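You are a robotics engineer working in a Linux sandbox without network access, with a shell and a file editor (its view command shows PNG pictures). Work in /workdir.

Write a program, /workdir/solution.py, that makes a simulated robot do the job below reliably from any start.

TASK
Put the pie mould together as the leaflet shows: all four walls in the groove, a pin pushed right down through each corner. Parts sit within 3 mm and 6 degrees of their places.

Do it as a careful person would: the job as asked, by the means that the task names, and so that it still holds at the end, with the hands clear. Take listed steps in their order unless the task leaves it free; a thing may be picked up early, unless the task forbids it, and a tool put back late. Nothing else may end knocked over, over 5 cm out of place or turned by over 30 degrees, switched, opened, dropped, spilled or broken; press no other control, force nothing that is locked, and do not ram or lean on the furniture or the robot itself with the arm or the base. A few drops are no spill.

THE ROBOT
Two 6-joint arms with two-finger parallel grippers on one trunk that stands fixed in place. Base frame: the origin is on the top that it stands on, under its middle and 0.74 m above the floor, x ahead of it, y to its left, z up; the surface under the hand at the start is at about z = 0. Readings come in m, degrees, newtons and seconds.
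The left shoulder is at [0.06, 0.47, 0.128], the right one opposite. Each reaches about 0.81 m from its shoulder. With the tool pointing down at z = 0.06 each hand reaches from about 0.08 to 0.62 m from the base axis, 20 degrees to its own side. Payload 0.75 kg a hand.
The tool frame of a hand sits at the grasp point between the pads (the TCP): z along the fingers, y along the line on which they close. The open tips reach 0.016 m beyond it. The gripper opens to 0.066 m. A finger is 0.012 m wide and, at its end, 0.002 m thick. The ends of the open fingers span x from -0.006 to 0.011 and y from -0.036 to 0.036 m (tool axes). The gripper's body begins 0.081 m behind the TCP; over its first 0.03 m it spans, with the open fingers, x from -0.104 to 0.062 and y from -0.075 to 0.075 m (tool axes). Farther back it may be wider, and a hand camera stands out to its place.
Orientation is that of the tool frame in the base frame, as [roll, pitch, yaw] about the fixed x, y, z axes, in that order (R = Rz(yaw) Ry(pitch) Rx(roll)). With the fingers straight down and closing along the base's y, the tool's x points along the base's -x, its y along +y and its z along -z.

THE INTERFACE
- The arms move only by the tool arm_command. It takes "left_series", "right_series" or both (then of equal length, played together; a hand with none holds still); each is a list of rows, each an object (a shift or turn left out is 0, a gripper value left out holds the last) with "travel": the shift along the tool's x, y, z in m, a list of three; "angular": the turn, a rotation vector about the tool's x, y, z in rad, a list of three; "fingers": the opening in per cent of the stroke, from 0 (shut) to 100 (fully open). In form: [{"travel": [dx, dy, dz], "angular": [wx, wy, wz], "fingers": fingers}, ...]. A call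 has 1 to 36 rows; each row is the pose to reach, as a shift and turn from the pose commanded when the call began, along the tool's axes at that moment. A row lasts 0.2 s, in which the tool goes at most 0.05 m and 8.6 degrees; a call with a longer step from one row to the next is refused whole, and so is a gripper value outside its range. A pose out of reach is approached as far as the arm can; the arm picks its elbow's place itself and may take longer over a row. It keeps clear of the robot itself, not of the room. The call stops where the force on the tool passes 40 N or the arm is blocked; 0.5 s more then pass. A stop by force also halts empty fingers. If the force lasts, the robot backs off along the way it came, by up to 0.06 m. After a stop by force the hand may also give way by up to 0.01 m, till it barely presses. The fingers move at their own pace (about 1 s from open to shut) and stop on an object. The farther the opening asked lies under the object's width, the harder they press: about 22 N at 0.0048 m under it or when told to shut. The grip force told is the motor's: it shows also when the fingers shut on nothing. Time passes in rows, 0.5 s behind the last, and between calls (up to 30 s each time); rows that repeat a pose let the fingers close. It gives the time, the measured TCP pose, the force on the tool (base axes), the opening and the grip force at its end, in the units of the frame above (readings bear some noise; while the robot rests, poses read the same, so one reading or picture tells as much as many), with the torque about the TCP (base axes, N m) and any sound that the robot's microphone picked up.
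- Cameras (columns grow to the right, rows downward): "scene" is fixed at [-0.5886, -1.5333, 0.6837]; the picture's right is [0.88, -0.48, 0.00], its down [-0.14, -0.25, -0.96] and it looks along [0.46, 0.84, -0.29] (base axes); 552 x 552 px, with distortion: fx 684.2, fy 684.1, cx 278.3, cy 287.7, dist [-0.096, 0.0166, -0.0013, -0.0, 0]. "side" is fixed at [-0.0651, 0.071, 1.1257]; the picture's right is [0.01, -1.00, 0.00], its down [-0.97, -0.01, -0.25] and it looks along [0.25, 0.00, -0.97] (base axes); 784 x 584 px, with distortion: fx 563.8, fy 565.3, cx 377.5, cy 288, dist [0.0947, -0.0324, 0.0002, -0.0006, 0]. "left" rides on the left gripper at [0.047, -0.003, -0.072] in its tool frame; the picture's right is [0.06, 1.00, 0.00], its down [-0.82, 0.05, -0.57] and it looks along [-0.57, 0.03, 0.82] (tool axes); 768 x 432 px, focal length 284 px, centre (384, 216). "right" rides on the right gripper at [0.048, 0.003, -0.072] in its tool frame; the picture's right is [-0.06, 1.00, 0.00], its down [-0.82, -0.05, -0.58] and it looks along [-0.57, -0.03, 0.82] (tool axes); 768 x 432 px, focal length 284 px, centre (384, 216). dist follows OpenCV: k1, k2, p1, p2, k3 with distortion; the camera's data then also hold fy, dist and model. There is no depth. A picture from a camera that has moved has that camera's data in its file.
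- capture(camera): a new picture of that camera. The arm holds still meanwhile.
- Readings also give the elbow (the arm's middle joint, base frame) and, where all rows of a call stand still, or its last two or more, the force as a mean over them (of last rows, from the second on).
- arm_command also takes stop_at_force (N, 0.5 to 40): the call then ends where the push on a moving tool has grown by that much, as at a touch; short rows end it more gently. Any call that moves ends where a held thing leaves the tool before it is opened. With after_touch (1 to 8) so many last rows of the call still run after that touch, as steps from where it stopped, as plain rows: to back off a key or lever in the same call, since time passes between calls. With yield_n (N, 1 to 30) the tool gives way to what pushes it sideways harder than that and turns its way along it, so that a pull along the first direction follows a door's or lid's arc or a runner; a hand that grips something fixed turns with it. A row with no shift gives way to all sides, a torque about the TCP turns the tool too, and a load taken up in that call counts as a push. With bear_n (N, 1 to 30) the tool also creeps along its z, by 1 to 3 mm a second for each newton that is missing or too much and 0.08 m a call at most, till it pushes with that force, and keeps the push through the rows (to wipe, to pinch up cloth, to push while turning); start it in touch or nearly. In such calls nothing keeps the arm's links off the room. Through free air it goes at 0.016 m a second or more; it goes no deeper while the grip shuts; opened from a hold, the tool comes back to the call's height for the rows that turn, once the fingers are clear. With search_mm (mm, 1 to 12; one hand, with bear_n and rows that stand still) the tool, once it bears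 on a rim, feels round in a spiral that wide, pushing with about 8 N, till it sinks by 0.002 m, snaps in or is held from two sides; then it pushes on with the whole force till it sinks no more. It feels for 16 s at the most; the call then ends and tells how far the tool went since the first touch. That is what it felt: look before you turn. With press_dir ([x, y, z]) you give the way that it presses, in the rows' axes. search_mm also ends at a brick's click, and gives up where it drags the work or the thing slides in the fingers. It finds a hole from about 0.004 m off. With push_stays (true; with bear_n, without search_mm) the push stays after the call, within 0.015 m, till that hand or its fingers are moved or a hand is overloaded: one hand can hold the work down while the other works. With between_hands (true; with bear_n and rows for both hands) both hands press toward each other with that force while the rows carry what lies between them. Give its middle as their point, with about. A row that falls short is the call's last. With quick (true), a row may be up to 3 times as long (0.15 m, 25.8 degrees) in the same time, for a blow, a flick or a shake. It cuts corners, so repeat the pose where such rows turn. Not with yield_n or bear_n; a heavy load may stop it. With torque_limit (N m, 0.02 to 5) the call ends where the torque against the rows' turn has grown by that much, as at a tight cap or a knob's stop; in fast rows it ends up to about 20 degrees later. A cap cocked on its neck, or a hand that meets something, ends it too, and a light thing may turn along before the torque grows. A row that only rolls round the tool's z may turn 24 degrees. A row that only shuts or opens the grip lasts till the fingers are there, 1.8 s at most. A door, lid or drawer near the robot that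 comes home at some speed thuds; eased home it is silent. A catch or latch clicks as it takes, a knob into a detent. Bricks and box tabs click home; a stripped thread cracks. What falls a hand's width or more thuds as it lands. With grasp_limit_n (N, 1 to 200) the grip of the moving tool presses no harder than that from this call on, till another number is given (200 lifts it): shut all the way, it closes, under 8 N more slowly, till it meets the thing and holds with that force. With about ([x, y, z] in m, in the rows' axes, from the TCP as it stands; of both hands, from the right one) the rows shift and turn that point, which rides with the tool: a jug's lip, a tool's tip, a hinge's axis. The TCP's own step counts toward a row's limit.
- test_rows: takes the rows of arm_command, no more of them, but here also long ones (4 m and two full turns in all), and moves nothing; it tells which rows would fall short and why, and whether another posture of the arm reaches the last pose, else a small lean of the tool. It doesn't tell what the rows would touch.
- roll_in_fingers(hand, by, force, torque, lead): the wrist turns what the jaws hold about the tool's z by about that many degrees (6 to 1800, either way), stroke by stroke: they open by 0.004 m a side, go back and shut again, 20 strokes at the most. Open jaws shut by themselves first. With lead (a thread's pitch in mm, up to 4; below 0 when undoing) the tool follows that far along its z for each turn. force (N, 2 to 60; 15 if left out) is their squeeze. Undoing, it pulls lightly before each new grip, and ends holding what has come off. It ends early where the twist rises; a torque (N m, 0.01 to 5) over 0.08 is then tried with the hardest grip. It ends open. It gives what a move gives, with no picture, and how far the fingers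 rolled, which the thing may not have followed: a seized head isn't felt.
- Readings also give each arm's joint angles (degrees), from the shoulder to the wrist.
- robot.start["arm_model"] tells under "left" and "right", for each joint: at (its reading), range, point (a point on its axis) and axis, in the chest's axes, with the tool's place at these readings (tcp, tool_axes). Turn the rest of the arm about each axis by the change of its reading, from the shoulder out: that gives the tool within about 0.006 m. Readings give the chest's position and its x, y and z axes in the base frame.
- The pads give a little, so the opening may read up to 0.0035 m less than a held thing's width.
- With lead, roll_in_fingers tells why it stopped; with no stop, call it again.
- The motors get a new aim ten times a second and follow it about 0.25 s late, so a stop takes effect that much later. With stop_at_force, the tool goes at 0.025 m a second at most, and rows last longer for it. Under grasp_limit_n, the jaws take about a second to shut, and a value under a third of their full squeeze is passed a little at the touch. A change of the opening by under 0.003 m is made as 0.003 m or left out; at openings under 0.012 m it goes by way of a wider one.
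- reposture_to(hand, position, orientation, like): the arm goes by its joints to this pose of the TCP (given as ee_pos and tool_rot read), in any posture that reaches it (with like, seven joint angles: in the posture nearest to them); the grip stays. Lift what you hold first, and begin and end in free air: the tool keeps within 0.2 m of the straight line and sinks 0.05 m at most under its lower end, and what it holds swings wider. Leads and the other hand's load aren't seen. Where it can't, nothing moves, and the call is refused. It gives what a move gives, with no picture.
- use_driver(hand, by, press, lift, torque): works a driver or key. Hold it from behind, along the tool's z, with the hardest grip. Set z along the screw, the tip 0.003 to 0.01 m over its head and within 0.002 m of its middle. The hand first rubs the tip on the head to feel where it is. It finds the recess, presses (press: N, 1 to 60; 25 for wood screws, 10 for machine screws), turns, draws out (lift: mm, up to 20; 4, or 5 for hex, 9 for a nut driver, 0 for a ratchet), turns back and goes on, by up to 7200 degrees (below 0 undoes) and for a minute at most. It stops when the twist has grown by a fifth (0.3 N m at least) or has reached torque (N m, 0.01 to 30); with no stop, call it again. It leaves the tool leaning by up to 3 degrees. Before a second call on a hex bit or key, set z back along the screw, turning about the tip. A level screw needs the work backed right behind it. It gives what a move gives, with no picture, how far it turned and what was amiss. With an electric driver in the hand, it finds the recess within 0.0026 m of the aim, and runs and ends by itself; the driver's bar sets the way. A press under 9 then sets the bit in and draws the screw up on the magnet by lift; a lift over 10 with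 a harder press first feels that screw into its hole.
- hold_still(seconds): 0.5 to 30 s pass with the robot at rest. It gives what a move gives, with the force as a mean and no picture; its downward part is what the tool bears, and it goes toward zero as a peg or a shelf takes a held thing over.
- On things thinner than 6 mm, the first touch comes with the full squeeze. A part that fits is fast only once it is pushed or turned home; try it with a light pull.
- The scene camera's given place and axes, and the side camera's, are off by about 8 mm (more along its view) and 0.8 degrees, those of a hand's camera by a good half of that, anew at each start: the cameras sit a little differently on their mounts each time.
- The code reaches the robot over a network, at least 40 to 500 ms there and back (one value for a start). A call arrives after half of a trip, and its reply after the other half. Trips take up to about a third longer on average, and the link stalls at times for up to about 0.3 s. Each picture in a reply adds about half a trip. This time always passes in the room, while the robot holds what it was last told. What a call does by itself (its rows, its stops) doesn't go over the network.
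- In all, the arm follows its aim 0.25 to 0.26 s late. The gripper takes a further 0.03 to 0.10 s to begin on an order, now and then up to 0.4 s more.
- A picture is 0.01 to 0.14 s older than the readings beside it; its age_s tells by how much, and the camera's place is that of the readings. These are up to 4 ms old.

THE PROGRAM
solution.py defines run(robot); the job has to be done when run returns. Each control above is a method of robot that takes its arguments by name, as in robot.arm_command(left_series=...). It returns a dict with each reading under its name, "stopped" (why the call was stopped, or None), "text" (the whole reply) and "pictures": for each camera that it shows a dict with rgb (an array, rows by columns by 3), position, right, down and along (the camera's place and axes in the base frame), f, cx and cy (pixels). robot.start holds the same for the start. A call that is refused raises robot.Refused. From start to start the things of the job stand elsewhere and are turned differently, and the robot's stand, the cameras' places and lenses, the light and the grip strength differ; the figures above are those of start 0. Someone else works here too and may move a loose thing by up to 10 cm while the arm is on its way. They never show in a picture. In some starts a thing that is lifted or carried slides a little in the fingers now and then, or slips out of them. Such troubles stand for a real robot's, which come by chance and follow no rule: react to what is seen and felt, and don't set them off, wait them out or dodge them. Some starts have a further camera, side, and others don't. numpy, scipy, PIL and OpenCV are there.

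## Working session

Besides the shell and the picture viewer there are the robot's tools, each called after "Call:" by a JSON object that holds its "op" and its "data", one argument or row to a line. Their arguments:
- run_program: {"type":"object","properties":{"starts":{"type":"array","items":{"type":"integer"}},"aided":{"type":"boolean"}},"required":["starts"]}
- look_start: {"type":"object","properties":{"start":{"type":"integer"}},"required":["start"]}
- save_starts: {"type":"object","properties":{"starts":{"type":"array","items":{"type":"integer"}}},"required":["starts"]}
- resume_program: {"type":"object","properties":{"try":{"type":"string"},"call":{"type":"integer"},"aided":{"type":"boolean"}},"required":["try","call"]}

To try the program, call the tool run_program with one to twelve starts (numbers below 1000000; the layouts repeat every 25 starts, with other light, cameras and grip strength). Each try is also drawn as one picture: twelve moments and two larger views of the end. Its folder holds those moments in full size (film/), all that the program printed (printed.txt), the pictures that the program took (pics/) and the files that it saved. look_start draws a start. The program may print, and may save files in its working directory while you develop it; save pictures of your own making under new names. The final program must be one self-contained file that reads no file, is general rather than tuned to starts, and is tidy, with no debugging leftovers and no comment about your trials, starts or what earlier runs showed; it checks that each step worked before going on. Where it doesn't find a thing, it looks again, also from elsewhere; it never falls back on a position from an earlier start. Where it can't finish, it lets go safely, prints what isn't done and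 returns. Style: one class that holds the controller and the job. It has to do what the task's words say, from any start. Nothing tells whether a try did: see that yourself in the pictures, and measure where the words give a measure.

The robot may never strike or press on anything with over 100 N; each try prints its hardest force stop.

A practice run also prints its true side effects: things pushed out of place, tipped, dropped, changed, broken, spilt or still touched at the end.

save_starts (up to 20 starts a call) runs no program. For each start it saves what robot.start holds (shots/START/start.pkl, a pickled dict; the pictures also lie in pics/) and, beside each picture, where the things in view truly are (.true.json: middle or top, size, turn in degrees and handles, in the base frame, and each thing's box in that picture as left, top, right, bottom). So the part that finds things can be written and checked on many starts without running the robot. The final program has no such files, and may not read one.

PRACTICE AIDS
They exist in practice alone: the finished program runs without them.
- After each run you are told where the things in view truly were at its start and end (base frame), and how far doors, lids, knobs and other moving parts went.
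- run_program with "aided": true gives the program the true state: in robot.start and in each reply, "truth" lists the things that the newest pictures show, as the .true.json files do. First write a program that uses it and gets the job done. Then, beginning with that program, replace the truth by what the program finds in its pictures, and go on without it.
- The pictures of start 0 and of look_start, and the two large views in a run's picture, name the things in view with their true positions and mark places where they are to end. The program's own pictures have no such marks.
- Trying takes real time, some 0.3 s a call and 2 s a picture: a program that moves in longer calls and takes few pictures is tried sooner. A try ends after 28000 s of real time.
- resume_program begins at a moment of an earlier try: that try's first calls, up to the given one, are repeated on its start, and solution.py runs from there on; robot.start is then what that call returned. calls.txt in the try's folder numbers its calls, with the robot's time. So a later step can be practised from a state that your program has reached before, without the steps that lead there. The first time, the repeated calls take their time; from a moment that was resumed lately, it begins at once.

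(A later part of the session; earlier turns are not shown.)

View /workdir/view/a.png

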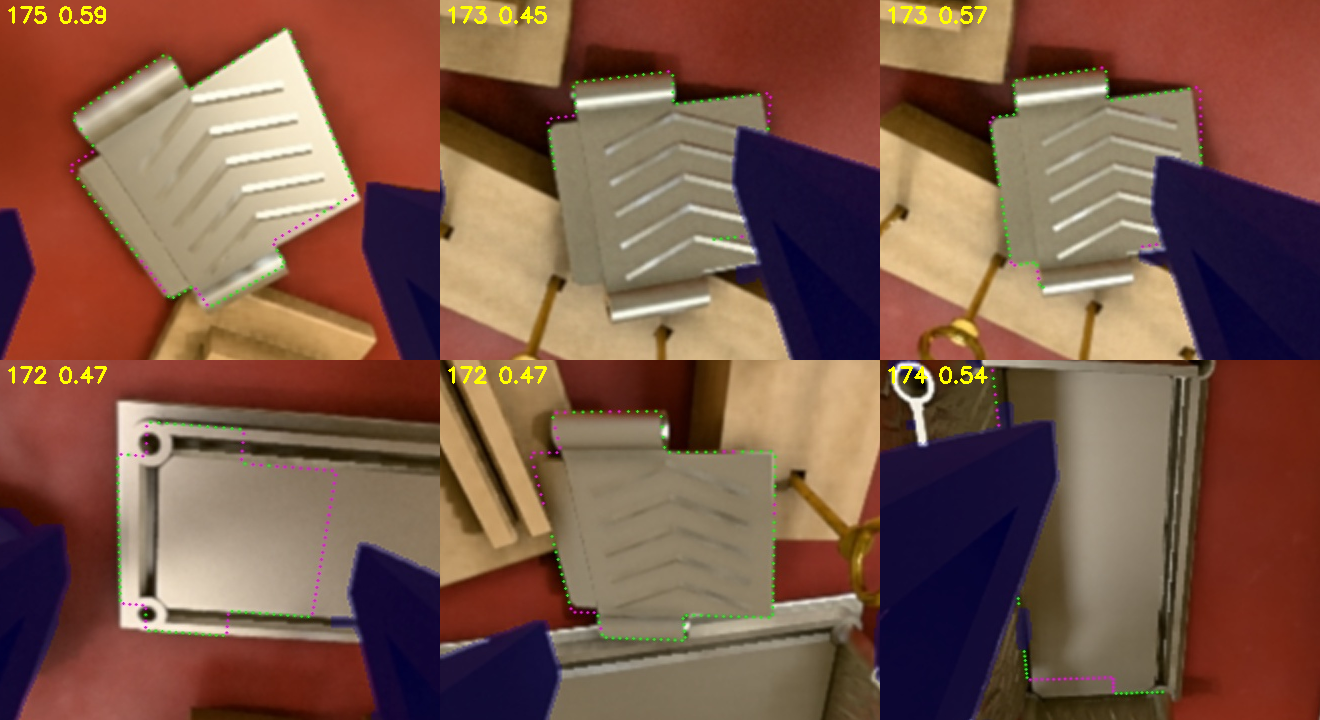

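```bash
cd /workdir && ls && wc -l src/*.py; cat inject.json | head -c 1500
```

```text
pics
runs
shots
solution.py
solution_048.py
solution_053.py
src
src_036
src_041
src_045
src_048
src_052
src_053
start0
tools
view
   72 src/a_geom.py
  184 src/b_shapes.py
  283 src/c_vision.py
   95 src/d_arm.py
  271 src/e_core.py
  126 src/f_plan.py
  135 src/g_find.py
  568 src/h_job.py
 1734 totalcat: inject.json: No such file or directory
```

```bash
cd /workdir && cp -r src src_056 && cat src/h_job.py
```

```text
    # ------------------------------------------------------------ handling parts

    def kind(self, part):
        return KINDS[self.things[part].model]

    def rise(self, hand, height, pace=0.008):
        self.follow(hand, self.line(hand, frame(height * Z) @ self.pose(hand), pace), free=False)

    def inspect(self, hand, station, parts=(), first=False):
        """Look at a station, which may have been nudged, and at some parts; tell which of those were recognised."""
        view = self.look(hand)
        self.doubt(station, NUDGE * (1 if first else 0.6))
        result = None if first else self.observe(view, station, self.stock(station), 0.36)
        if first or not result.good and result.seen > 20:
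            self.locate(view, station)
        return {part for part in parts if self.observe(view, part, least=0.3, mishaps=self.mishaps(hand, part)).good}

    def mishaps(self, hand, part):
        """What may have become of a part unnoticed: slid in the fingers or its slot, come down in the groove, or caught above it."""
        held, mishaps = part == self.arms[hand].load, []
        seat = min(self.kind(part).seats, key=lambda seat: norm(self.offset(part, seat)[:3]))
        error = self.offset(part, seat)
        if self.things[part].model != 'pin' and norm(error[:3]) < 0.014:
            for one, other in ((0, 0),) if held else itertools.product((0, GROOVE_DEPTH), repeat=2):
                pitch = (one - other) / (2 * self.kind(part).half)
                rest = seat @ motion(error * (0, 1, 0, 1, 0, 1) + (0, 0, (one + other) / 2, 0, pitch, 0))
                mishaps.append((nearer(self.between(part, 'base') @ rest), SLIDE * 0.3 if held else PERCH))
        elif self.things[part].model == 'long wall' and not held:
            mishaps.append((frame(), LENGTHWISE))
        return mishaps + [(frame(), SLIDE)] * held

    def approach(self, hand, station, goal, heights, parts=(), opening=None):
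        """Come down over a goal, a function of the estimate, looking again at each height; tell which parts showed each time."""
        self.park(OTHER[hand])
        self.travel(hand, frame(heights[0] * Z) @ goal(), opening)
        return self.inspect(hand, station, parts, first=True) & self.descend(hand, station, goal, heights[1:], parts)

    def descend(self, hand, station, goal, heights, parts):
        seen = set(parts)
        for height in heights:
            self.settle(hand, frame(height * Z) @ goal(), 0.008)
            seen &= self.inspect(hand, station, parts)
        return seen

    def take_hold(self, hand, part):
        """Shut the fingers on a part."""
        arm = self.arms[hand]
        self.grip(hand, 0, 6)
        if not HELD_WIDTH[0] < arm.width < HELD_WIDTH[1]:
            raise RuntimeError(f'the fingers missed {part}')
        arm.load, arm.tries = part, 0
        self.align_load(hand)
        self.doubt(hand, spread(0.5, 0.3))
        arm.hold = self.between(hand, part)

    def align_load(self, hand):
        """Enter the held part as lying flat between the fingers, which it does while nothing presses on it."""
        part = self.arms[hand].load
        within = self.between(hand, part)
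        rotation = turn(np.cross(within[:3, 1], Y) * np.sign(within[1, 1])) @ within[:3, :3]
        self.attach(part, hand, frame(-rotation @ (inv(within)[:3, 3] * (1, 0, 1)), rotation), spread((1.5, 0.6, 1.5), (1, 2, 1)),
                    pivot=frame(rotation=rotation))

    def slippage(self, hand):
        """How far the foot of the held part has moved against the fingers since they took it."""
        return norm((self.between(hand, self.arms[hand].load) - self.arms[hand].hold)[:3, 3])

    def lose(self, part):
        """Forget where a part is. It is to be looked for in its seat and its slot, the nearer first, and then anywhere."""
        thing, kind, last = self.things[part], self.kind(part), self.pose(part)
        places = {'base': next(seat for model, seat in self.vacancies() if model == thing.model), kind.store: thing.slot}
        nearest = sorted(places, key=lambda name: norm((self.pose(name) @ places[name] - last)[:2, 3]))
        thing.haunts = itertools.cycle([*nearest, 'table'])
        self.attach(part, None, NOWHERE, np.zeros(6))

    def fetch(self, hand, part, seat):
        """Take a part from the next place where it may stand."""
        self.put_back(hand)
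        thing, kind = self.things[part], self.kind(part)
        station = next(thing.haunts) if thing.haunts else kind.store
        if station == 'table':
            thing.misses += 1
            return self.pick_up(part)
        place, looseness = (seat, 3) if station == 'base' else (thing.slot, 2 if thing.haunts else 1)
        self.attach(part, station, place, looseness * kind.play)
        grasp = self.choose_grasp(hand, part, seat)

        def goal():
            return self.pose(part) @ grasp

        if not self.approach(hand, station, goal, (kind.clear + 0.05, kind.clear), [part], kind.opening):
            self.attach(part, None, NOWHERE, np.zeros(6))
            thing.misses += 1
            raise RuntimeError(f'{part} is not to be seen in the {station}')
        self.descend(hand, station, goal, [0.002], [part])
        self.trim(hand, goal(), 0 * Z)
        self.take_hold(hand, part)
        self.draw(hand, part, station, place)
        self.rise(hand, 0.083)

    def draw(self, hand, part, station, place):
        """Stand the held part upright and begin to draw it out. If it binds and lifts the station, set that down and let go."""
        foot = self.pose(station) @ place @ frame(self.offset(part, place, station)[:3])
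        for up in (0.002, 0.022):
            self.follow(hand, self.line(hand, self.goal_for(hand, frame(up * Z) @ foot), 0.004), free=False)
        self.doubt(station, NUDGE)
        self.doubt(part, SLIDE * 0.3)
        view = self.look(hand)
        result = self.observe(view, station, self.stock(station))
        if not result.good and result.seen > 20:
            self.rise(hand, -0.022, 0.003)
            self.arms[hand].load = None
            self.lose(part)
            raise RuntimeError(f'the {station} does not stay where it is when {part} is drawn')
        self.observe(view, part, least=0.3)

    def pick_up(self, part):
        """Find a part that has fallen, and lift it as it lies."""
        model = 'lying ' + self.things[part].model
        hand, pinch = self.find_fallen(model)
        arm, lying = self.arms[hand], LYING[model]
        for height in (0.07, 0.03, 0.01):
            self.settle(hand, self.pose(model) @ frame(height * Z) @ pinch, 0.008)
            if not self.observe(self.look(hand), model, least=0.35).good and height > 0.02:
                raise RuntimeError(f'what lies there is not {part}')
        goal, within = self.pose(model) @ pinch, inv(pinch) @ lying.upright
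        self.trim(hand, goal @ frame(-0.01 * Z), 0.012 * Z)
        self.follow(hand, self.line(hand, goal, 0.003), free=False)
        self.grip(hand, 0, 7)
        if not max(lying.width - 0.005, HELD_WIDTH[0]) < arm.width < lying.width + 0.003:
            self.grip(hand, lying.opening)
            raise RuntimeError(f'the fingers missed {part}')
        arm.load = part
        self.attach(part, hand, within, spread(2, (4, 4, 12)), pivot=frame(rotation=within[:3, :3]))
        self.rise(hand, 0.17)

    def crosswise(self, hand):
        """Whether a hand holds a part as it picked it off the table."""
        return bool(self.arms[hand].load) and abs(self.between(hand, self.arms[hand].load)[1, 1]) < 0.5

    def hand_over(self, giver):
        """Hold out a part that was picked off the table, for the other hand to take by its top."""
        taker, part, kind = OTHER[giver], self.arms[giver].load, self.kind(self.arms[giver].load)
        meeting, hold = self.plan_meeting(giver)
        self.park(taker)
        self.travel(giver, meeting)
        self.doubt(part, spread(4, 4))
        self.travel(taker, self.pose(part) @ frame(0.09 * Z) @ hold, kind.opening)
        for back in (0.05, 0.004, 0.0):
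            if not self.observe(self.look(taker), part, least=0.3).good and back > 0.01:
                raise RuntimeError(f'{part} is not to be seen in the {giver} hand')
            self.settle(taker, self.pose(part) @ frame(back * Z) @ hold, 0.008)
        self.grip(taker, 0, 6)
        leaver = giver if HELD_WIDTH[0] < self.arms[taker].width < HELD_WIDTH[1] else taker
        self.arms[leaver].load = None
        self.grip(leaver, self.arms[leaver].width + 0.022)
        if leaver == giver:
            self.take_hold(taker, part)
        self.follow(leaver, self.line(leaver, self.pose(leaver) @ frame(-0.07 * Z), 0.008))
        self.park(leaver)
        if leaver == taker:
            raise RuntimeError(f'the {taker} hand missed {part}')

    def goal_for(self, hand, place):
        """The tool's pose that puts what it holds at a place."""
        return place @ self.between(self.arms[hand].load, hand)

    def face(self, hand, place):
        """The held part fits a place either way round: count the handier way as its own."""
        goals = np.array([self.goal_for(hand, place @ side) for side in (frame(), HALF_TURN)])
        if (strain(hand, goals) + crowding(goals, hand_balls(0), self.obstacles())).argmin():
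            thing = self.things[self.arms[hand].load]
            thing.after = thing.after @ HALF_TURN

    def offset(self, part, seat, station='base'):
        """How a part lies against its seat: shifts and turns along the seat's axes."""
        return six_of(nearer(inv(seat) @ self.between(station, part)))

    def lower(self, hand, goal, stir=0.0):
        """Go down into contact, stirring the foot of the held part round by so much; the arm gives, and the part may shift."""
        load = self.arms[hand].load
        path = np.array(self.line(hand, goal, 0.0025))
        if stir:
            shares = np.linspace(0, 1, 31)[1:, None]
            angles, radii = shares * 10 * math.pi, stir * np.minimum(1, np.minimum(0.4 + 2 * shares, 6 - 6 * shares))
            circling = radii * np.c_[np.cos(angles), np.sin(angles), 0 * angles] @ self.wrist_steps(hand, self.between(hand, load)[:3, 3]).T
            path = self.arms[hand].q + shares * (path[-1] - self.arms[hand].q) + circling
        self.follow(hand, path, free=False)
        self.doubt(hand, spread(0.5, 0.3))
        self.doubt(load, SLIDE * 0.3 + spread((0, 0.3, 0), (0.5, 0, 0.5)))

    def aim(self, hand, goal):
        """Bring the foot of the held part exactly over its place at a goal."""
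        self.trim(hand, goal, self.between(hand, self.arms[hand].load)[:3, 3])

    def put_back(self, hand):
        """Return the held part, if there is one, to its slot in the store."""
        arm = self.arms[hand]
        if not arm.load:
            return
        if self.stands_in(hand) or self.crosswise(hand):
            raise RuntimeError(f'{arm.load} cannot be put back as it is held')
        part, kind, slot = arm.load, self.kind(arm.load), self.things[arm.load].slot

        def goal(up=0.0):
            return self.goal_for(hand, frame(up * Z) @ self.pose(kind.store) @ slot)

        self.face(hand, goal(0.03) @ self.between(hand, part))
        for _ in range(4):
            self.align_load(hand)
            if kind is KINDS['pin']:
                self.measure_pin(hand, kind.store, [frame((0, y, z)) @ slot for z in (0.115, 0.07) for y in (0.017, -0.017)])
                self.descend(hand, kind.store, goal, (0.06, kind.rim + 0.008), [])
            else:
                self.doubt(part, SLIDE)
                self.approach(hand, kind.store, goal, (0.115, 0.07, kind.rim + 0.008), [part])
            self.aim(hand, goal(kind.rim + 0.006))
            self.lower(hand, goal(kind.rim - 0.008), 0.0 if kind is KINDS['pin'] else STIR)
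            self.lower(hand, goal(0.008))
            self.inspect(hand, kind.store, [part])
            error = self.offset(part, slot, kind.store)
            if error[2] < 0.012 and norm(error[:2]) < 0.005:
                self.lower(hand, goal())
                self.attach(part, kind.store, slot, kind.play)
                arm.load = self.things[part].haunts = None
                self.grip(hand, kind.opening)
                return self.rise(hand, kind.clear + 0.012)
            self.rise(hand, 0.06)
        raise RuntimeError(f'{part} does not go back into the {kind.store}')

    # ------------------------------------------------------------ the steps of the job

    def slide_base(self, hand, lip, way):
        """Pinch the base by its outer lip and slide it along a way."""
        self.approach(hand, 'base', lambda: self.pose('base') @ lip, (0.1, 0.05, 0.018), opening=0.011)
        goal = self.pose('base') @ lip
        self.trim(hand, frame(0.018 * Z) @ goal, 0.012 * Z)
        self.follow(hand, self.line(hand, goal, 0.003), free=False)
        self.grip(hand, 0)
        if not 0.003 < self.arms[hand].width < 0.009:
            raise RuntimeError('the fingers missed the lip of the base')
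        held = self.between('base', hand)
        self.follow(hand, [self.joints_for(hand, pose @ held) for pose in way[1:]], free=False)
        now = self.pose(hand) @ inv(held)
        self.attach('base', None, level(now[0, 3], now[1, 3], 0, yaw_of(now)), STATION_ERROR * 0.3)
        self.grip(hand, 0.011)
        self.rise(hand, 0.1)
        self.inspect(hand, 'base', first=True)

    def seat_wall(self, hand, wall, seat):
        """Lower the held wall into the groove; a long one comes in from the side, past the short ones' knuckles."""
        kind = self.kind(wall)
        aside = 0.009 if kind is KINDS['long wall'] else 0.0

        def goal(out, up):
            return self.goal_for(hand, self.pose('base') @ seat @ frame((0, out, up)))

        self.face(hand, self.pose('base') @ frame(0.03 * Z) @ seat)
        self.doubt(wall, SLIDE)
        self.approach(hand, 'base', lambda: goal(aside, 0), (kind.hover, (kind.hover + 0.02) / 2, 0.02), [wall])
        if aside:
            self.aim(hand, goal(aside, 0.02))
            self.follow(hand, self.line(hand, goal(0, 0.018), 0.0015))
            self.inspect(hand, 'base', [wall])
        self.aim(hand, goal(0, 0.016))
        self.lower(hand, goal(0, 0.003), STIR)
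        self.lower(hand, goal(0, -0.002))
        self.leave_upright(hand, wall, seat)

    def height_off(self, wall, seat):
        """How far the higher end of a wall is above the floor of the groove."""
        error = self.offset(wall, seat)
        return error[2] + abs(error[4]) * self.kind(wall).half

    def leave_upright(self, hand, wall, seat):
        """Bring a wall that is held in the groove right down and upright, and let go in two stages so that it stays so.

        The far end of a long wall is out of sight; pulling the wall against the near socket takes it off the far one."""
        pull = 0.07 * (inv(seat) @ self.between('base', hand))[0, 3] if self.kind(wall) is KINDS['long wall'] else 0.0
< truncated lines 281-294 >
...d, self.pose('base') @ foot), None
        self.seated[wall] = seat
        self.stand(wall, np.clip(error[0], -MM, MM))
        self.grip(hand, 0.006)
        self.inspect(hand, 'base')
        self.trim(hand, self.pose('base') @ above, 0 * Z)
        self.grip(hand, 0.02)
        self.rise(hand, self.kind(wall).clear + 0.012)

    def stand(self, wall, along, perch=(0, 0)):
        """Enter a wall as standing in the groove, where it is free to lean; a perch is the height and pitch it is caught at."""
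        place = self.seated[wall] @ motion((along, 0, perch[0], 0, perch[1], 0))
        self.attach(wall, 'base', place, FREE_LEAN)

    def walls_at(self, seat):
        """The short and the long wall that meet at a corner."""
        return [min((wall for wall in self.seated if self.things[wall].model == model),
                    key=lambda wall: norm((self.seated[wall] - seat)[:2, 3])) for model in ('short wall', 'long wall')]

    def loose_walls(self):
        pinned = {wall for part, seat in self.seated.items() if self.things[part].model == 'pin' for wall in self.walls_at(seat)}
        return [part for part in self.seated if self.things[part].model != 'pin' and part not in pinned]

    def oversee(self, hand, parts):
        """Look along the whole mould from above, from both ends if need be; tell which parts were recognised."""
        lookouts = np.array([self.pose('base') @ side @ pointing_down((-0.075, 0, 0.19)) for side in (frame(), HALF_TURN)])
        costs, seen = strain(hand, lookouts) + crowding(lookouts, hand_balls(STROKE), self.obstacles()), set()
        self.park(OTHER[hand])
        for index in np.argsort(costs):
            if seen != set(parts) and costs[index] < costs.min() + 3:
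                self.travel(hand, lookouts[index], STROKE)
                seen |= self.inspect(hand, 'base', [part for part in parts if part not in seen], first=True)
        return seen

    def straighten_walls(self, hand, some):
        """Stand up the walls that have tipped inward in the groove, and then those of some that have tipped outward."""
        for _ in range(5):
            walls = self.loose_walls()
            for wall in walls:
                self.stand(wall, self.offset(wall, self.seated[wall])[0])
            seen = self.oversee(OTHER[hand] if self.arms[hand].load else hand, walls)
            leans = {wall: self.offset(wall, self.seated[wall])[3] for wall in seen}
            tipped = [wall for wall in seen if leans[wall] > TIPPED or wall in some and leans[wall] < -TIPPED
                      or self.height_off(wall, self.seated[wall]) > 5 * MM]
            if not tipped:
                return
            self.straighten(max(tipped, key=leans.get))

    def straighten(self, wall):
        """Take a tipped wall by its top with the handier hand, preferably a free one, and stand it up."""
        kind, seat, obstacles = self.kind(wall), self.seated[wall], self.obstacles(self.loose_walls())
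        options = {hand: self.awkwardness(hand, self.pose('base') @ seat, kind, obstacles) for hand in HANDS}
        hand = min(HANDS, key=lambda hand: options[hand][0].min() + 2 * bool(self.arms[hand].load) + 50 * self.stands_in(hand))
        costs, holds = options[hand]
        grasp = holds[np.unravel_index(costs.argmin(), costs.shape)]
        self.put_back(hand)

        def goal():
            return self.pose('base') @ seat @ grasp

        self.doubt(wall, FREE_LEAN)
        self.approach(hand, 'base', goal, (kind.clear + 0.012, 0.002), [wall], 0.044)
        self.trim(hand, goal(), 0 * Z)
        self.stand(wall, self.offset(wall, seat)[0], self.offset(wall, seat)[[2, 4]])
        self.take_hold(hand, wall)
        if kind is KINDS['long wall'] or not any(self.kind(other) is KINDS['long wall'] for other in self.seated):
            del self.seated[wall]
        self.leave_upright(hand, wall, seat)

    def leans(self, hand, walls):
        """Look at the base and, anew, at those of these walls that are loose; tell how far each of them leans inward."""
        loose = [wall for wall in walls if wall in self.loose_walls()]
        for wall in loose:
            self.stand(wall, self.offset(wall, self.seated[wall])[0])
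        seen = self.inspect(hand, 'base', loose)
        return [self.offset(wall, self.seated[wall])[3] if wall in seen else 0.0 for wall in walls]

    def spot_mouth(self, view, seat, within):
        """Where the mouth of the top knuckle at a corner is, against the point of a seated pin; None if it is not seen."""
        self.attach('mouth', 'base', seat @ frame(MOUTH_HEIGHT * Z), spread((within, within, 0.3), 0.1), 'mouth')
        return (self.between('base', 'mouth') - seat)[:3, 3] if self.observe(view, 'mouth', least=0.42).good else None

    def find_mouth(self, view, seat):
        mouth = self.spot_mouth(view, seat, 2.5)
        if mouth is None:
            raise RuntimeError('the mouth of the corner is not to be seen')
        return mouth

    def measure_pin(self, hand, station, places):
        """Hold the pin at one place after another over plain parts of a station, till it shows how it hangs in the fingers."""
        pin = self.arms[hand].load
        for place in places:
            self.doubt(pin, SLIDE * 0.3)
            if pin in self.approach(hand, station, lambda: self.goal_for(hand, self.pose(station) @ place), (0,), [pin]):
                view = self.look(hand)
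                swing = pin_swing(view, self.between(view.camera, pin))
                if swing is not None:
                    self.things[pin].after = self.things[pin].after @ swing
                    return
        raise RuntimeError(f'the point of {pin} is not to be seen')

    def enter_pin(self, hand, pin, seat):
        """Dip the point of the held pin into the top knuckle of a corner; tell whether it went in."""
        def goal(shift):
            return self.goal_for(hand, self.pose('base') @ frame(shift) @ seat)

        facing = -(inv(self.pose('base')) @ goal(0 * Z))[0, 0]
        self.measure_pin(hand, 'base', (frame((-x * seat[0, 3] - 0.03 * facing, -y * seat[1, 3], 0.107)) @ seat
                                        for x, y in itertools.islice(self.backdrops, 3)))
        self.settle(hand, goal(0.104 * Z), 0.012)
        if abs(self.leans(hand, self.walls_at(seat))[1]) > TIPPED + 0.6 * DEG:
            raise RuntimeError('a long wall has tipped')
        self.follow(hand, self.line(hand, goal(self.find_mouth(self.look(hand), seat) * (1, 1, 0) + 0.088 * Z), 0.004))
        entry = goal(self.find_mouth(self.look(hand), seat) + np.sign(seat[:3, 3]) * (-0.7 * MM, 0.7 * MM, 0))
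        point = self.between(hand, pin)[:3, 3]
        self.trim(hand, entry, point, dip=True)
        q, lowered = self.arms[hand].q, self.dipped(hand, point, carry(entry, point)[2] - 0.012)[0]
        self.follow(hand, [q + share * (lowered - q) for share in eased(7)], free=False)
        view = self.look(hand)
        self.find_mouth(view, seat)
        mouth = self.between(pin, 'mouth')[:3, 3]
        return norm(mouth[:2]) < 4 * MM and mouth[2] > 6.5 * MM and threaded(view, self.between(view.camera, 'mouth'))

    def seat_pin(self, hand, pin, seat):
        """Feed the held pin through both knuckles of a corner and push it down to its seat."""
        short = self.walls_at(seat)[0]
        self.face(hand, self.pose('base') @ frame(0.05 * Z) @ seat)
        for _ in range(3):
            if self.enter_pin(hand, pin, seat):
                break
            self.rise(hand, 0.03)
        else:
            raise RuntimeError(f'{pin} does not find the corner')
        entry, lean = self.between('base', 'mouth')[:3, 3] - seat[:3, 3], self.leans(hand, [short])[0]
        for up, share in ((0.052, 0.5), (0.033, 0.0), (-0.004, 0.0)):
            outward = np.clip(-0.03 * lean - 0.7 * MM, -0.7 * MM, 2.5 * MM) if up > 0 else 0.0
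            for stir in (0.0, 0.7 * STIR):
                shift = entry * (share, share, 0) + outward * np.sign(seat[0, 3]) * X + up * Z
                self.lower(hand, self.goal_for(hand, self.pose('base') @ frame(shift) @ seat), stir)
                lean = self.leans(hand, [short])[0]
                if self.offset(pin, seat)[2] < up + 6.5 * MM:
                    break
            else:
                raise RuntimeError(f'{pin} does not go down')
            if up < 0.04 and abs(lean) > TIPPED + DEG:
                raise RuntimeError(f'{pin} has missed the lower knuckle')
        self.arms[hand].load, self.seated[pin] = None, seat
        self.attach(pin, 'base', seat, np.zeros(6))
        self.grip(hand, 0.016)
        self.rise(hand, 0.04)
        self.check_pin(hand, pin)

    def check_pin(self, hand, pin):
        """See from just above that a pin is right down in its corner, turned as it should be, and that no mouth gapes beside it.

        Reflections can feign a turn, so a pin that has been put in anew is given more leeway."""
        seat = self.seated[pin]
        lookout = self.choose_grasp(hand, pin, seat) @ frame(0.025 * X)
        self.approach(hand, 'base', lambda: self.pose('base') @ seat @ lookout, (0.06, 0.04), opening=0.04)
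        self.attach(pin, 'base', seat, spread((1.5, 1.5, 3), (1, 1, 5)))
        seen = self.inspect(hand, 'base', [pin]) or self.inspect(hand, 'base', [pin])
        view, error = self.look(hand), self.offset(pin, seat)
        twist, mouth = error[5] + eye_turn(view, self.between(view.camera, pin)) / 2, self.spot_mouth(view, seat, 4)
        turned = abs(twist) > (4 + 2.5 * self.redone.count(pin)) * DEG
        if not seen or error[2] > 3 * MM or turned or mouth is not None and norm(mouth[:2]) > 4.5 * MM:
            self.redone.append(pin)
            del self.seated[pin]
            self.lose(pin)
            raise RuntimeError(f'{pin} is not home in its corner')

    # ------------------------------------------------------------ the job

    def vacancies(self):
        """The seats that are still empty, in the order of the leaflet, each with its kind of part."""
        return [(model, seat) for model, kind in KINDS.items() for seat in kind.seats
                if not any(seat is taken for taken in self.seated.values())]

    def survey(self):
        """Get to know the cameras and the table, and share the work out between the hands."""
        for hand in HANDS:
            self.follow(hand, self.line(hand, RESTS[hand]))
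        for hand in HANDS:
            self.calibrate(hand)
        self.find(STATIONS, HANDS)
        self.hands = {model: 'left' if self.pose(kind.store)[1, 3] > 0 else 'right' for model, kind in KINDS.items()}

    def install(self, model, seat):
        """Put a part of a kind into a seat, after whatever has to be found or set right first."""
        if not self.hands:
            self.survey()
        if self.mislaid:
            self.find(self.mislaid)
            self.mislaid.clear()
        parts = sorted((name for name, thing in self.things.items() if thing.model == model and name not in self.seated),
                       key=lambda name: self.things[name].misses // 3)
        hand = next((hand for hand in HANDS if self.arms[hand].load in parts), self.hands[model])
        arm = self.arms[hand]
        if self.crosswise(hand):
            return self.hand_over(hand)
        if self.things[parts[0]].parent in (None, 'base') and arm.load not in parts:
            return self.fetch(hand, parts[0], seat)
        for _ in range(2 if len(self.seated) <= 2 else 0):
            plan = self.plan_slide()
            if plan:
                self.slide_base(*plan)
        if self.stands_in(hand):
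            costs, seats = self.seat_costs(hand, self.pose('base')[None])
            seat = seats[costs.argmin()]
        if model != 'short wall' and self.loose_walls():
            self.straighten_walls(hand, self.walls_at(seat) if model == 'pin' else [])
        if arm.load not in parts or arm.tries >= (2 if self.slippage(hand) > 0.008 else 5) and not self.stands_in(hand):
            arm.tries = 0
            self.fetch(hand, parts[0], seat)
        arm.tries += 1
        (self.seat_pin if model == 'pin' else self.seat_wall)(hand, arm.load, seat)

    def assemble(self):
        """Fill all seats, and come back to the earlier pins, which the later work may have shaken round or up."""
        while self.vacancies():
            self.install(*self.vacancies()[0])
        for pin in [part for part in self.seated if self.things[part].model == 'pin'][:-1]:
            self.check_pin(self.hands['pin'], pin)

    def lay_down(self, hand):
        """Bring what a hand still holds down to the table beside the hand's shoulder, and let go."""
        if self.arms[hand].load:
            height = 0.018 if self.crosswise(hand) else self.kind(self.arms[hand].load).grasp[2] + 0.004
            spots = np.array([pointing_down((x, SIDES[hand] * y, height))
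                              for x in (0.22, 0.26, 0.3) for y in np.arange(0.1, 0.56, 0.03)])
            spot = spots[(crowding(spots, self.balls(hand), self.obstacles()) + strain(hand, spots)).argmin()]
            self.travel(hand, frame(0.11 * Z) @ spot)
            self.follow(hand, self.line(hand, spot, 0.008), free=False)
            self.arms[hand].load = None
            self.grip(hand, 0.05)
            self.rise(hand, 0.12)

    def back_off(self, hand):
        """After a setback, take a hand straight up out of the work with what it holds, unless that is locked in."""
        arm = self.arms[hand]
        if arm.load in self.seated:
            self.stand(arm.load, 0.0)
            arm.load = None
        elif arm.load and arm.width < HELD_WIDTH[0]:
            self.lose(arm.load)
            arm.load = None
        elif arm.load and not self.crosswise(hand):
            self.align_load(hand)
        if not arm.load and arm.opening < 0.01:
            self.grip(hand, 0.02)
        height, clear = self.pose(hand)[2, 3], self.kind(arm.load).grasp[2] + 0.1 if arm.load else 0.16
        if height < clear:
            self.rise(hand, clear - height)

    def attempt(self, step, *arguments):
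        """Carry out a step, and back off after a setback; tell whether it went well."""
        try:
            step(*arguments)
            return True
        except (RuntimeError, ValueError, self.robot.Refused) as setback:
            print(f'Setback: {setback}.')
        for hand in HANDS * 2 if step != self.back_off else ():
            self.attempt(self.back_off, hand)
        return False

    def run(self):
        done = any(self.attempt(self.assemble) for _ in range(PATIENCE))
        for hand in HANDS:
            for step in (self.put_back, self.lay_down, self.park):
                self.attempt(step, hand)
        missing = ', '.join(model for model, _ in self.vacancies())
        print('The mould is together.' if done else f'Not put in: {missing}.' if missing else 'The pins are in, but not checked.')


def run(robot):
    MouldJob(robot).run()
```

```bash
cd /workdir && ls -d src_* && cat src/a_geom.py src/b_shapes.py
```

```text
src_036
src_041
src_045
src_048
src_052
src_053
src_056
"""Put the pie mould together: the short walls, then the long walls into the base's groove, then a pin through each corner.

The arms' readings are off by more than the parts' play, so every move is aimed by the hand cameras: edge models of the things
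are fitted to the pictures, and one Kalman estimate holds the poses of all things together with the errors of the arms.
Poses are 4 x 4 matrices in metres; a motion is six numbers, a shift and a rotation vector."""

import itertools
import math
from types import SimpleNamespace

import cv2
import numpy as np
from scipy.spatial.transform import Rotation

MM = 0.001
DEG = math.pi / 180
X, Y, Z = np.eye(3)
inv = np.linalg.inv
norm = np.linalg.norm


# ---------------------------------------------------------------- rigid motions

def turn(vector):
    return cv2.Rodrigues(np.asarray(vector, float))[0]


def turn_vector(rotation):
    return Rotation.from_matrix(rotation).as_rotvec()


def frame(position=(0, 0, 0), rotation=np.eye(3)):
    pose = np.eye(4)
    pose[:3, :3], pose[:3, 3] = rotation, position
    return pose


def level(x, y, z=0.0, yaw=0.0):
    return frame((x, y, z), turn(Z * yaw))


def motion(six):
    return frame(six[:3], turn(six[3:]))


def six_of(pose):
    return np.r_[pose[:3, 3], turn_vector(pose[:3, :3])]


HALF_TURN = level(0, 0, 0, math.pi)


def nearer(pose):
    """A pose or its half turn about its own z, whichever is turned less."""
    return max((pose, pose @ HALF_TURN), key=np.trace)


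def carry(pose, points):
    return np.asarray(points) @ pose[:3, :3].T + pose[:3, 3]


def yaw_of(pose):
    return math.atan2(pose[1, 0], pose[0, 0])


def wrap(angle, period=2 * math.pi):
    return (angle + period / 2) % period - period / 2


def spread(shift, angle):
    """Standard deviations of a motion, from millimetres and degrees."""
    return np.r_[np.broadcast_to(shift, 3) * MM, np.broadcast_to(angle, 3) * DEG]


# ---------------------------------------------------------------- the parts, in millimetres

CORNER_X, CORNER_Y = 92.0, 37.0
GROOVE_FLOOR, BASE_TOP = 4.0, 14.0
WALL_HEIGHT, KNUCKLE_JOINT, KNUCKLE_RADIUS, MOUTH_RADIUS = 80.0, 45.0, 5.5, 4.25
SHORT_KNUCKLES, LONG_KNUCKLES = (CORNER_Y, 10.5, KNUCKLE_JOINT), (CORNER_X, KNUCKLE_JOINT + 0.5, WALL_HEIGHT)
RACK_TOP, RACK_SLOT = 12.0, 30.0
BLOCK_TOP, BLOCK_FLOOR, BLOCK_HOLES = 36.0, 6.0, (-67.5, -22.5, 22.5, 67.5)
PIN_POINT, PIN_SHAFT, PIN_EYE, EYE_RADIUS = 5.5, 78.0, 92.0, 12.0

# What an edge looks like from its inner side: less red than the table, lighter, darker, yellower, or just different.
SOLID, LIGHT, DARK, BRASS, ANY = range(5)
CHANNELS = np.array([(-0.6, 1.3, 0, 0), (0, 0.5, 0.5, 0), (-0.5, -0.3, -0.2, 0), (0.3, 0.6, -1.2, 0.5)], np.float32)


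def edge(start, end, inward, kind, weight=1.0, step=3.0):
    """Samples of a straight edge, as rows of point, tangent, inward direction, kind and weight."""
    start, end = np.array(start, float), np.array(end, float)
    count = max(1, round(norm(end - start) / step))
    points = start + np.outer((np.arange(count) + 0.5) / count, end - start)
    rest = np.r_[(end - start) / norm(end - start), inward, kind, weight]
    return np.c_[points * MM, np.tile(rest, (count, 1))]


def circle(centre, radius, kind, weight=1.0, count=14):
    angle = np.arange(count) * 2 * math.pi / count
    out = np.c_[np.cos(angle), np.sin(angle), 0 * angle]
    return np.c_[(centre + radius * out) * MM, np.cross(Z, out), -out, np.tile((kind, weight), (count, 1))]


def oblong(half_x, half_y, z, kind, weight=1.0, gap=0.0, centre=(0, 0), step=3.0):
    """The four edges of a level rectangle, stopping short of the corners by gap."""
    mid = np.r_[centre, z]
    return np.vstack([edge(mid + s * a * u - (b - gap) * v, mid + s * a * u + (b - gap) * v, -s * u, kind, weight, step)
                      for a, b, u, v in ((half_x, half_y, X, Y), (half_y, half_x, Y, X)) for s in (1, -1)])


def shape(bounds, edges=(), boxes=(), blocks=(), rods=(), eye=False, lean=frame()):
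    """A box round it all; fixed edges; boxes that hide things; blocks, rods and a pin's eye, which show their outline."""
    boxes = np.array([*boxes, *blocks], float).reshape(-1, 2, 3) * MM
    return SimpleNamespace(edges=np.vstack([np.zeros((0, 11)), *edges]), blocks=blocks, rods=rods, eye=eye, boxes=boxes,
                           bounds=bounds and np.array(bounds) * MM, lean=lean)


def base_shape():
    x, y, z = CORNER_X, CORNER_Y, BASE_TOP
    edges = [oblong(106, 51, GROOVE_FLOOR, SOLID), oblong(x - 3.9, y - 3.9, z, ANY, 0.6, 6),
             oblong(x + 8.2, y + 8.2, z, ANY, 0.3, 14, step=4)]
    for sx in (1, -1):
        for sy in (1, -1):
            edges.append(circle((sx * x, sy * y, z), MOUTH_RADIUS, DARK))
    return shape(((-106, -51, 0), (106, 51, z)), edges, [((-x - 8, -y - 8, 0), (x + 8, y + 8, z - 0.3))])


def wall_shape(half, low, high):
    """A wall standing on the middle of its lower edge, with a knuckle from low to high at each end."""
    end, top = half - 6.5, WALL_HEIGHT
    edges, rods, boxes = [], [], [((-end, -1.3, 0.3), (end, 1.3, top - 0.3))]
    for s in (1, -1):
        edges += [edge((-end, s * 1.5, top), (end - 3, s * 1.5, top), -s * Y, ANY, step=6),
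                  edge((3 - end, s * 1.5, top), (end, s * 1.5, top), -s * Y, LIGHT, step=6),
                  circle((s * half, 0, high), KNUCKLE_RADIUS, ANY, 0.8),
                  circle((s * half, 0, high), MOUTH_RADIUS, DARK, 1.2)]
        if high < top:
            edges.append(edge((s * end, -1.5, top), (s * end, 1.5, top), -s * X, ANY, 4.0, 1.5))
        bare = (high + 3, top) if high < top else (11, low - 3)
        edges.append(edge((s * end, 0, bare[0]), (s * end, 0, bare[1]), -s * X, ANY, 0.15))
        rods.append((s * half, low, high, KNUCKLE_RADIUS, ANY, 0.3))
        boxes.append(((s * half - 4.2, -4.2, low), (s * half + 4.2, 4.2, high - 0.3)))
    edges.append(edge((2 - end, 0, 0), (end - 2, 0, 0), Z, ANY, 0.3))
    return shape(((-half - 5, -4, 0), (half + 5, 4, top)), edges, boxes, rods=rods)


def rack_shape(half, rail):
    rails = [((-rail, y + a, RACK_TOP), (rail, y + b, 28.5)) for y in (RACK_SLOT, -RACK_SLOT) for a, b in ((-9, -2), (2, 9))]
    return shape(((-half, -60, 0), (half, 60, 28.5)), boxes=rails, blocks=[((-half, -60, 0), (half, 60, RACK_TOP))])


def block_shape():
    holes = [oblong(3.2, 3.2, BLOCK_TOP, DARK, 1.5, 0.6, (x, 0), 2.5) for x in BLOCK_HOLES]
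    body = ((-90, -30, 0), (90, 30, BLOCK_TOP))
    return shape(body, holes, blocks=[body])


def pin_shape():
    """A pin standing on its point, its eye in the x-z plane."""
    boxes = [((-1.3, -1.3, 8), (1.3, 1.3, PIN_SHAFT)), ((-3.7, -3.7, PIN_SHAFT + 0.3), (3.7, 3.7, PIN_SHAFT + 2.5)),
             ((-11, -1.2, PIN_EYE - 4), (-9, 1.2, PIN_EYE + 4)), ((9, -1.2, PIN_EYE - 4), (11, 1.2, PIN_EYE + 4))]
    return shape(((-12, -4, 0), (12, 4, PIN_EYE + EYE_RADIUS)), [circle((0, 0, PIN_SHAFT + 1.5), 5.0, BRASS, 0.6, 12)], boxes,
                 rods=[(0, PIN_POINT, PIN_SHAFT, 1.75, BRASS, 1.0)], eye=True)


def lying_wall_shape(half, low, high):
    """The outline of a wall that lies on its face, about its middle and with its top toward y."""
    end, tip, top = half - 6.5, half + KNUCKLE_RADIUS, WALL_HEIGHT
    corners = np.array([(0, 0, 0), (end, 0, 0), (end, low, 0), (tip, low, 0), (tip, high, 0), (end, high, 0), (end, top, 0), (0, top, 0)])
    corners -= top / 2 * Y
    edges = [edge(a * side, b * side, np.cross(Z, b - a) * side, ANY, 1.0 if max(a[0], b[0]) < tip else 2.0)
             for a, b in zip(corners, corners[1:]) if norm(b - a) for side in ((1, 1, 1), (-1, 1, 1))]
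    return shape(((-tip, -top / 2, -2), (tip, top / 2, 2)), edges)


def lying_pin_shape():
    """The outline of a pin that lies on its side, about its middle and with its eye toward y."""
    half = (PIN_EYE + EYE_RADIUS) / 2
    eye, hole = (circle((PIN_EYE - half) * Y, radius, BRASS, count=24) for radius in (EYE_RADIUS, EYE_RADIUS - 4))
    hole[:, 6:9] *= -1
    shaft = [edge((s * 1.75, PIN_POINT - half, 0), (s * 1.75, PIN_SHAFT - half, 0), -s * X, BRASS) for s in (1, -1)]
    return shape(((-EYE_RADIUS, -half, -2), (EYE_RADIUS, half, 2)), [eye, hole, *shaft])


def mouth_shape():
    """The top of a knuckle; blur makes its thin bright rim look a little broader than it is."""
    return shape(None, [circle(0 * Z, KNUCKLE_RADIUS + 0.15, ANY, 0.7, 24), circle(0 * Z, MOUTH_RADIUS - 0.3, DARK, 1.2, 24)])


def leaflet_shape():
    """The leaning board of the leaflet, over the middle of its footprint."""
    lean, rim = frame((0, -0.008, 0.133), turn(X * 62 * DEG)), oblong(210, 148.5, 0, LIGHT, step=6)
    rim[:, :9] = np.c_[carry(lean, rim[:, :3]), rim[:, 3:6] @ lean[:3, :3].T, rim[:, 6:9] @ lean[:3, :3].T]
    return shape(((-210, -148.5, -4), (210, 148.5, 0)), [rim], lean=lean)


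def finger_shape():
    """The outline of the fully open fingers as the hand's own camera sees it, in the tool frame."""
    lines = (((7.4, 33.05, 14.7), (-0.6, 33.05, 14.8), Y, 2.5, 1.0), ((-2.9, 33.5, 10.2), (-19.7, 38.05, -37.5), Y, 1.0, 2.5),
             ((9.0, 36.0, 12.6), (16.35, 50.5, -22.7), -X, 1.0, 2.0))
    return shape(None, [edge(np.multiply(a, side), np.multiply(b, side), inward * side, DARK, weight, step)
                        for a, b, inward, weight, step in lines for side in ((1, 1, 1), (1, -1, 1))])


SHAPES = {'fingers': finger_shape(), 'base': base_shape(), 'narrow rack': rack_shape(43, 28.3), 'wide rack': rack_shape(95, 80),
          'pin block': block_shape(), 'short wall': wall_shape(*SHORT_KNUCKLES), 'long wall': wall_shape(*LONG_KNUCKLES), 'pin': pin_shape(),
          'lying short wall': lying_wall_shape(*SHORT_KNUCKLES), 'lying long wall': lying_wall_shape(*LONG_KNUCKLES),
          'lying pin': lying_pin_shape(),
          'leaflet': leaflet_shape(), 'mouth': mouth_shape()}


def cap(centre, way, eye, weight):
    """The half circle in which a brass rod that runs that way is seen to end."""
    side = np.cross(way, eye - centre)
    ahead = np.cross(eye - centre, side)
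    angle = np.radians([-60, -30, 0, 30, 60])[:, None]
    out = np.cos(angle) * ahead / norm(ahead) + np.sin(angle) * side / norm(side)
    tangent = np.cross(out, eye - centre) / norm(eye - centre)
    return np.c_[(centre + 2 * out) * MM, tangent, -out, np.tile((BRASS, weight), (5, 1))]


def outline(model, eye):
    """All edge samples of a shape for a camera at eye, given in the shape's frame."""
    rows, eye = [model.edges], eye / MM
    for corners in np.array(model.blocks, float).reshape(-1, 2, 3):
        facing = np.array([eye < corners[0], eye > corners[1]])
        for axis in range(3):
            a, b = (axis + 1) % 3, (axis + 2) % 3
            for i in (0, 1):
                for j in (0, 1):
                    if facing[i, a] != facing[j, b]:
                        ends = corners.copy()
                        ends[:, a], ends[:, b] = corners[i, a], corners[j, b]
                        rows.append(edge(*ends, corners.mean(0) - ends.mean(0), SOLID))
    for x, low, high, radius, kind, weight in model.rods:
        toward = (eye - x * X) * (1, 1, 0)
        side = np.cross(Z, toward) / max(norm(toward), 1e-6)
        for s in (1, -1):
            foot = x * X + s * radius * side
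            rows.append(edge(foot + low * Z, foot + high * Z, -s * side, kind, weight))
    if model.eye:
        angle = np.radians(np.arange(-55, 236, 12))
        out = np.c_[np.cos(angle), 0 * angle, np.sin(angle)]
        core, tangent = PIN_EYE * Z + (EYE_RADIUS - 2) * out, np.cross(Y, out)
        side = np.cross(tangent, eye - core)
        side /= norm(side, axis=1)[:, None]
        for s in (1, -1):
            rows.append(np.c_[(core + 2 * s * side) * MM, tangent, -s * side, np.tile((BRASS, 0.7), (len(core), 1))])
        rows.append(cap(PIN_POINT * Z, -Z, eye, 3.0))
        span = eye[[0, 2]] - (0, PIN_EYE)
        if abs(eye[1]) < 0.2 * norm(span):
            angle = math.atan2(span[1], span[0]) + math.copysign(math.acos(min(1, (EYE_RADIUS - 2) / norm(span))), span[0])
            out = np.array([math.cos(angle), 0, math.sin(angle)])
            rows.append(cap(PIN_EYE * Z + (EYE_RADIUS - 2) * out, out, eye, 3.0))
    return np.vstack(rows)
```

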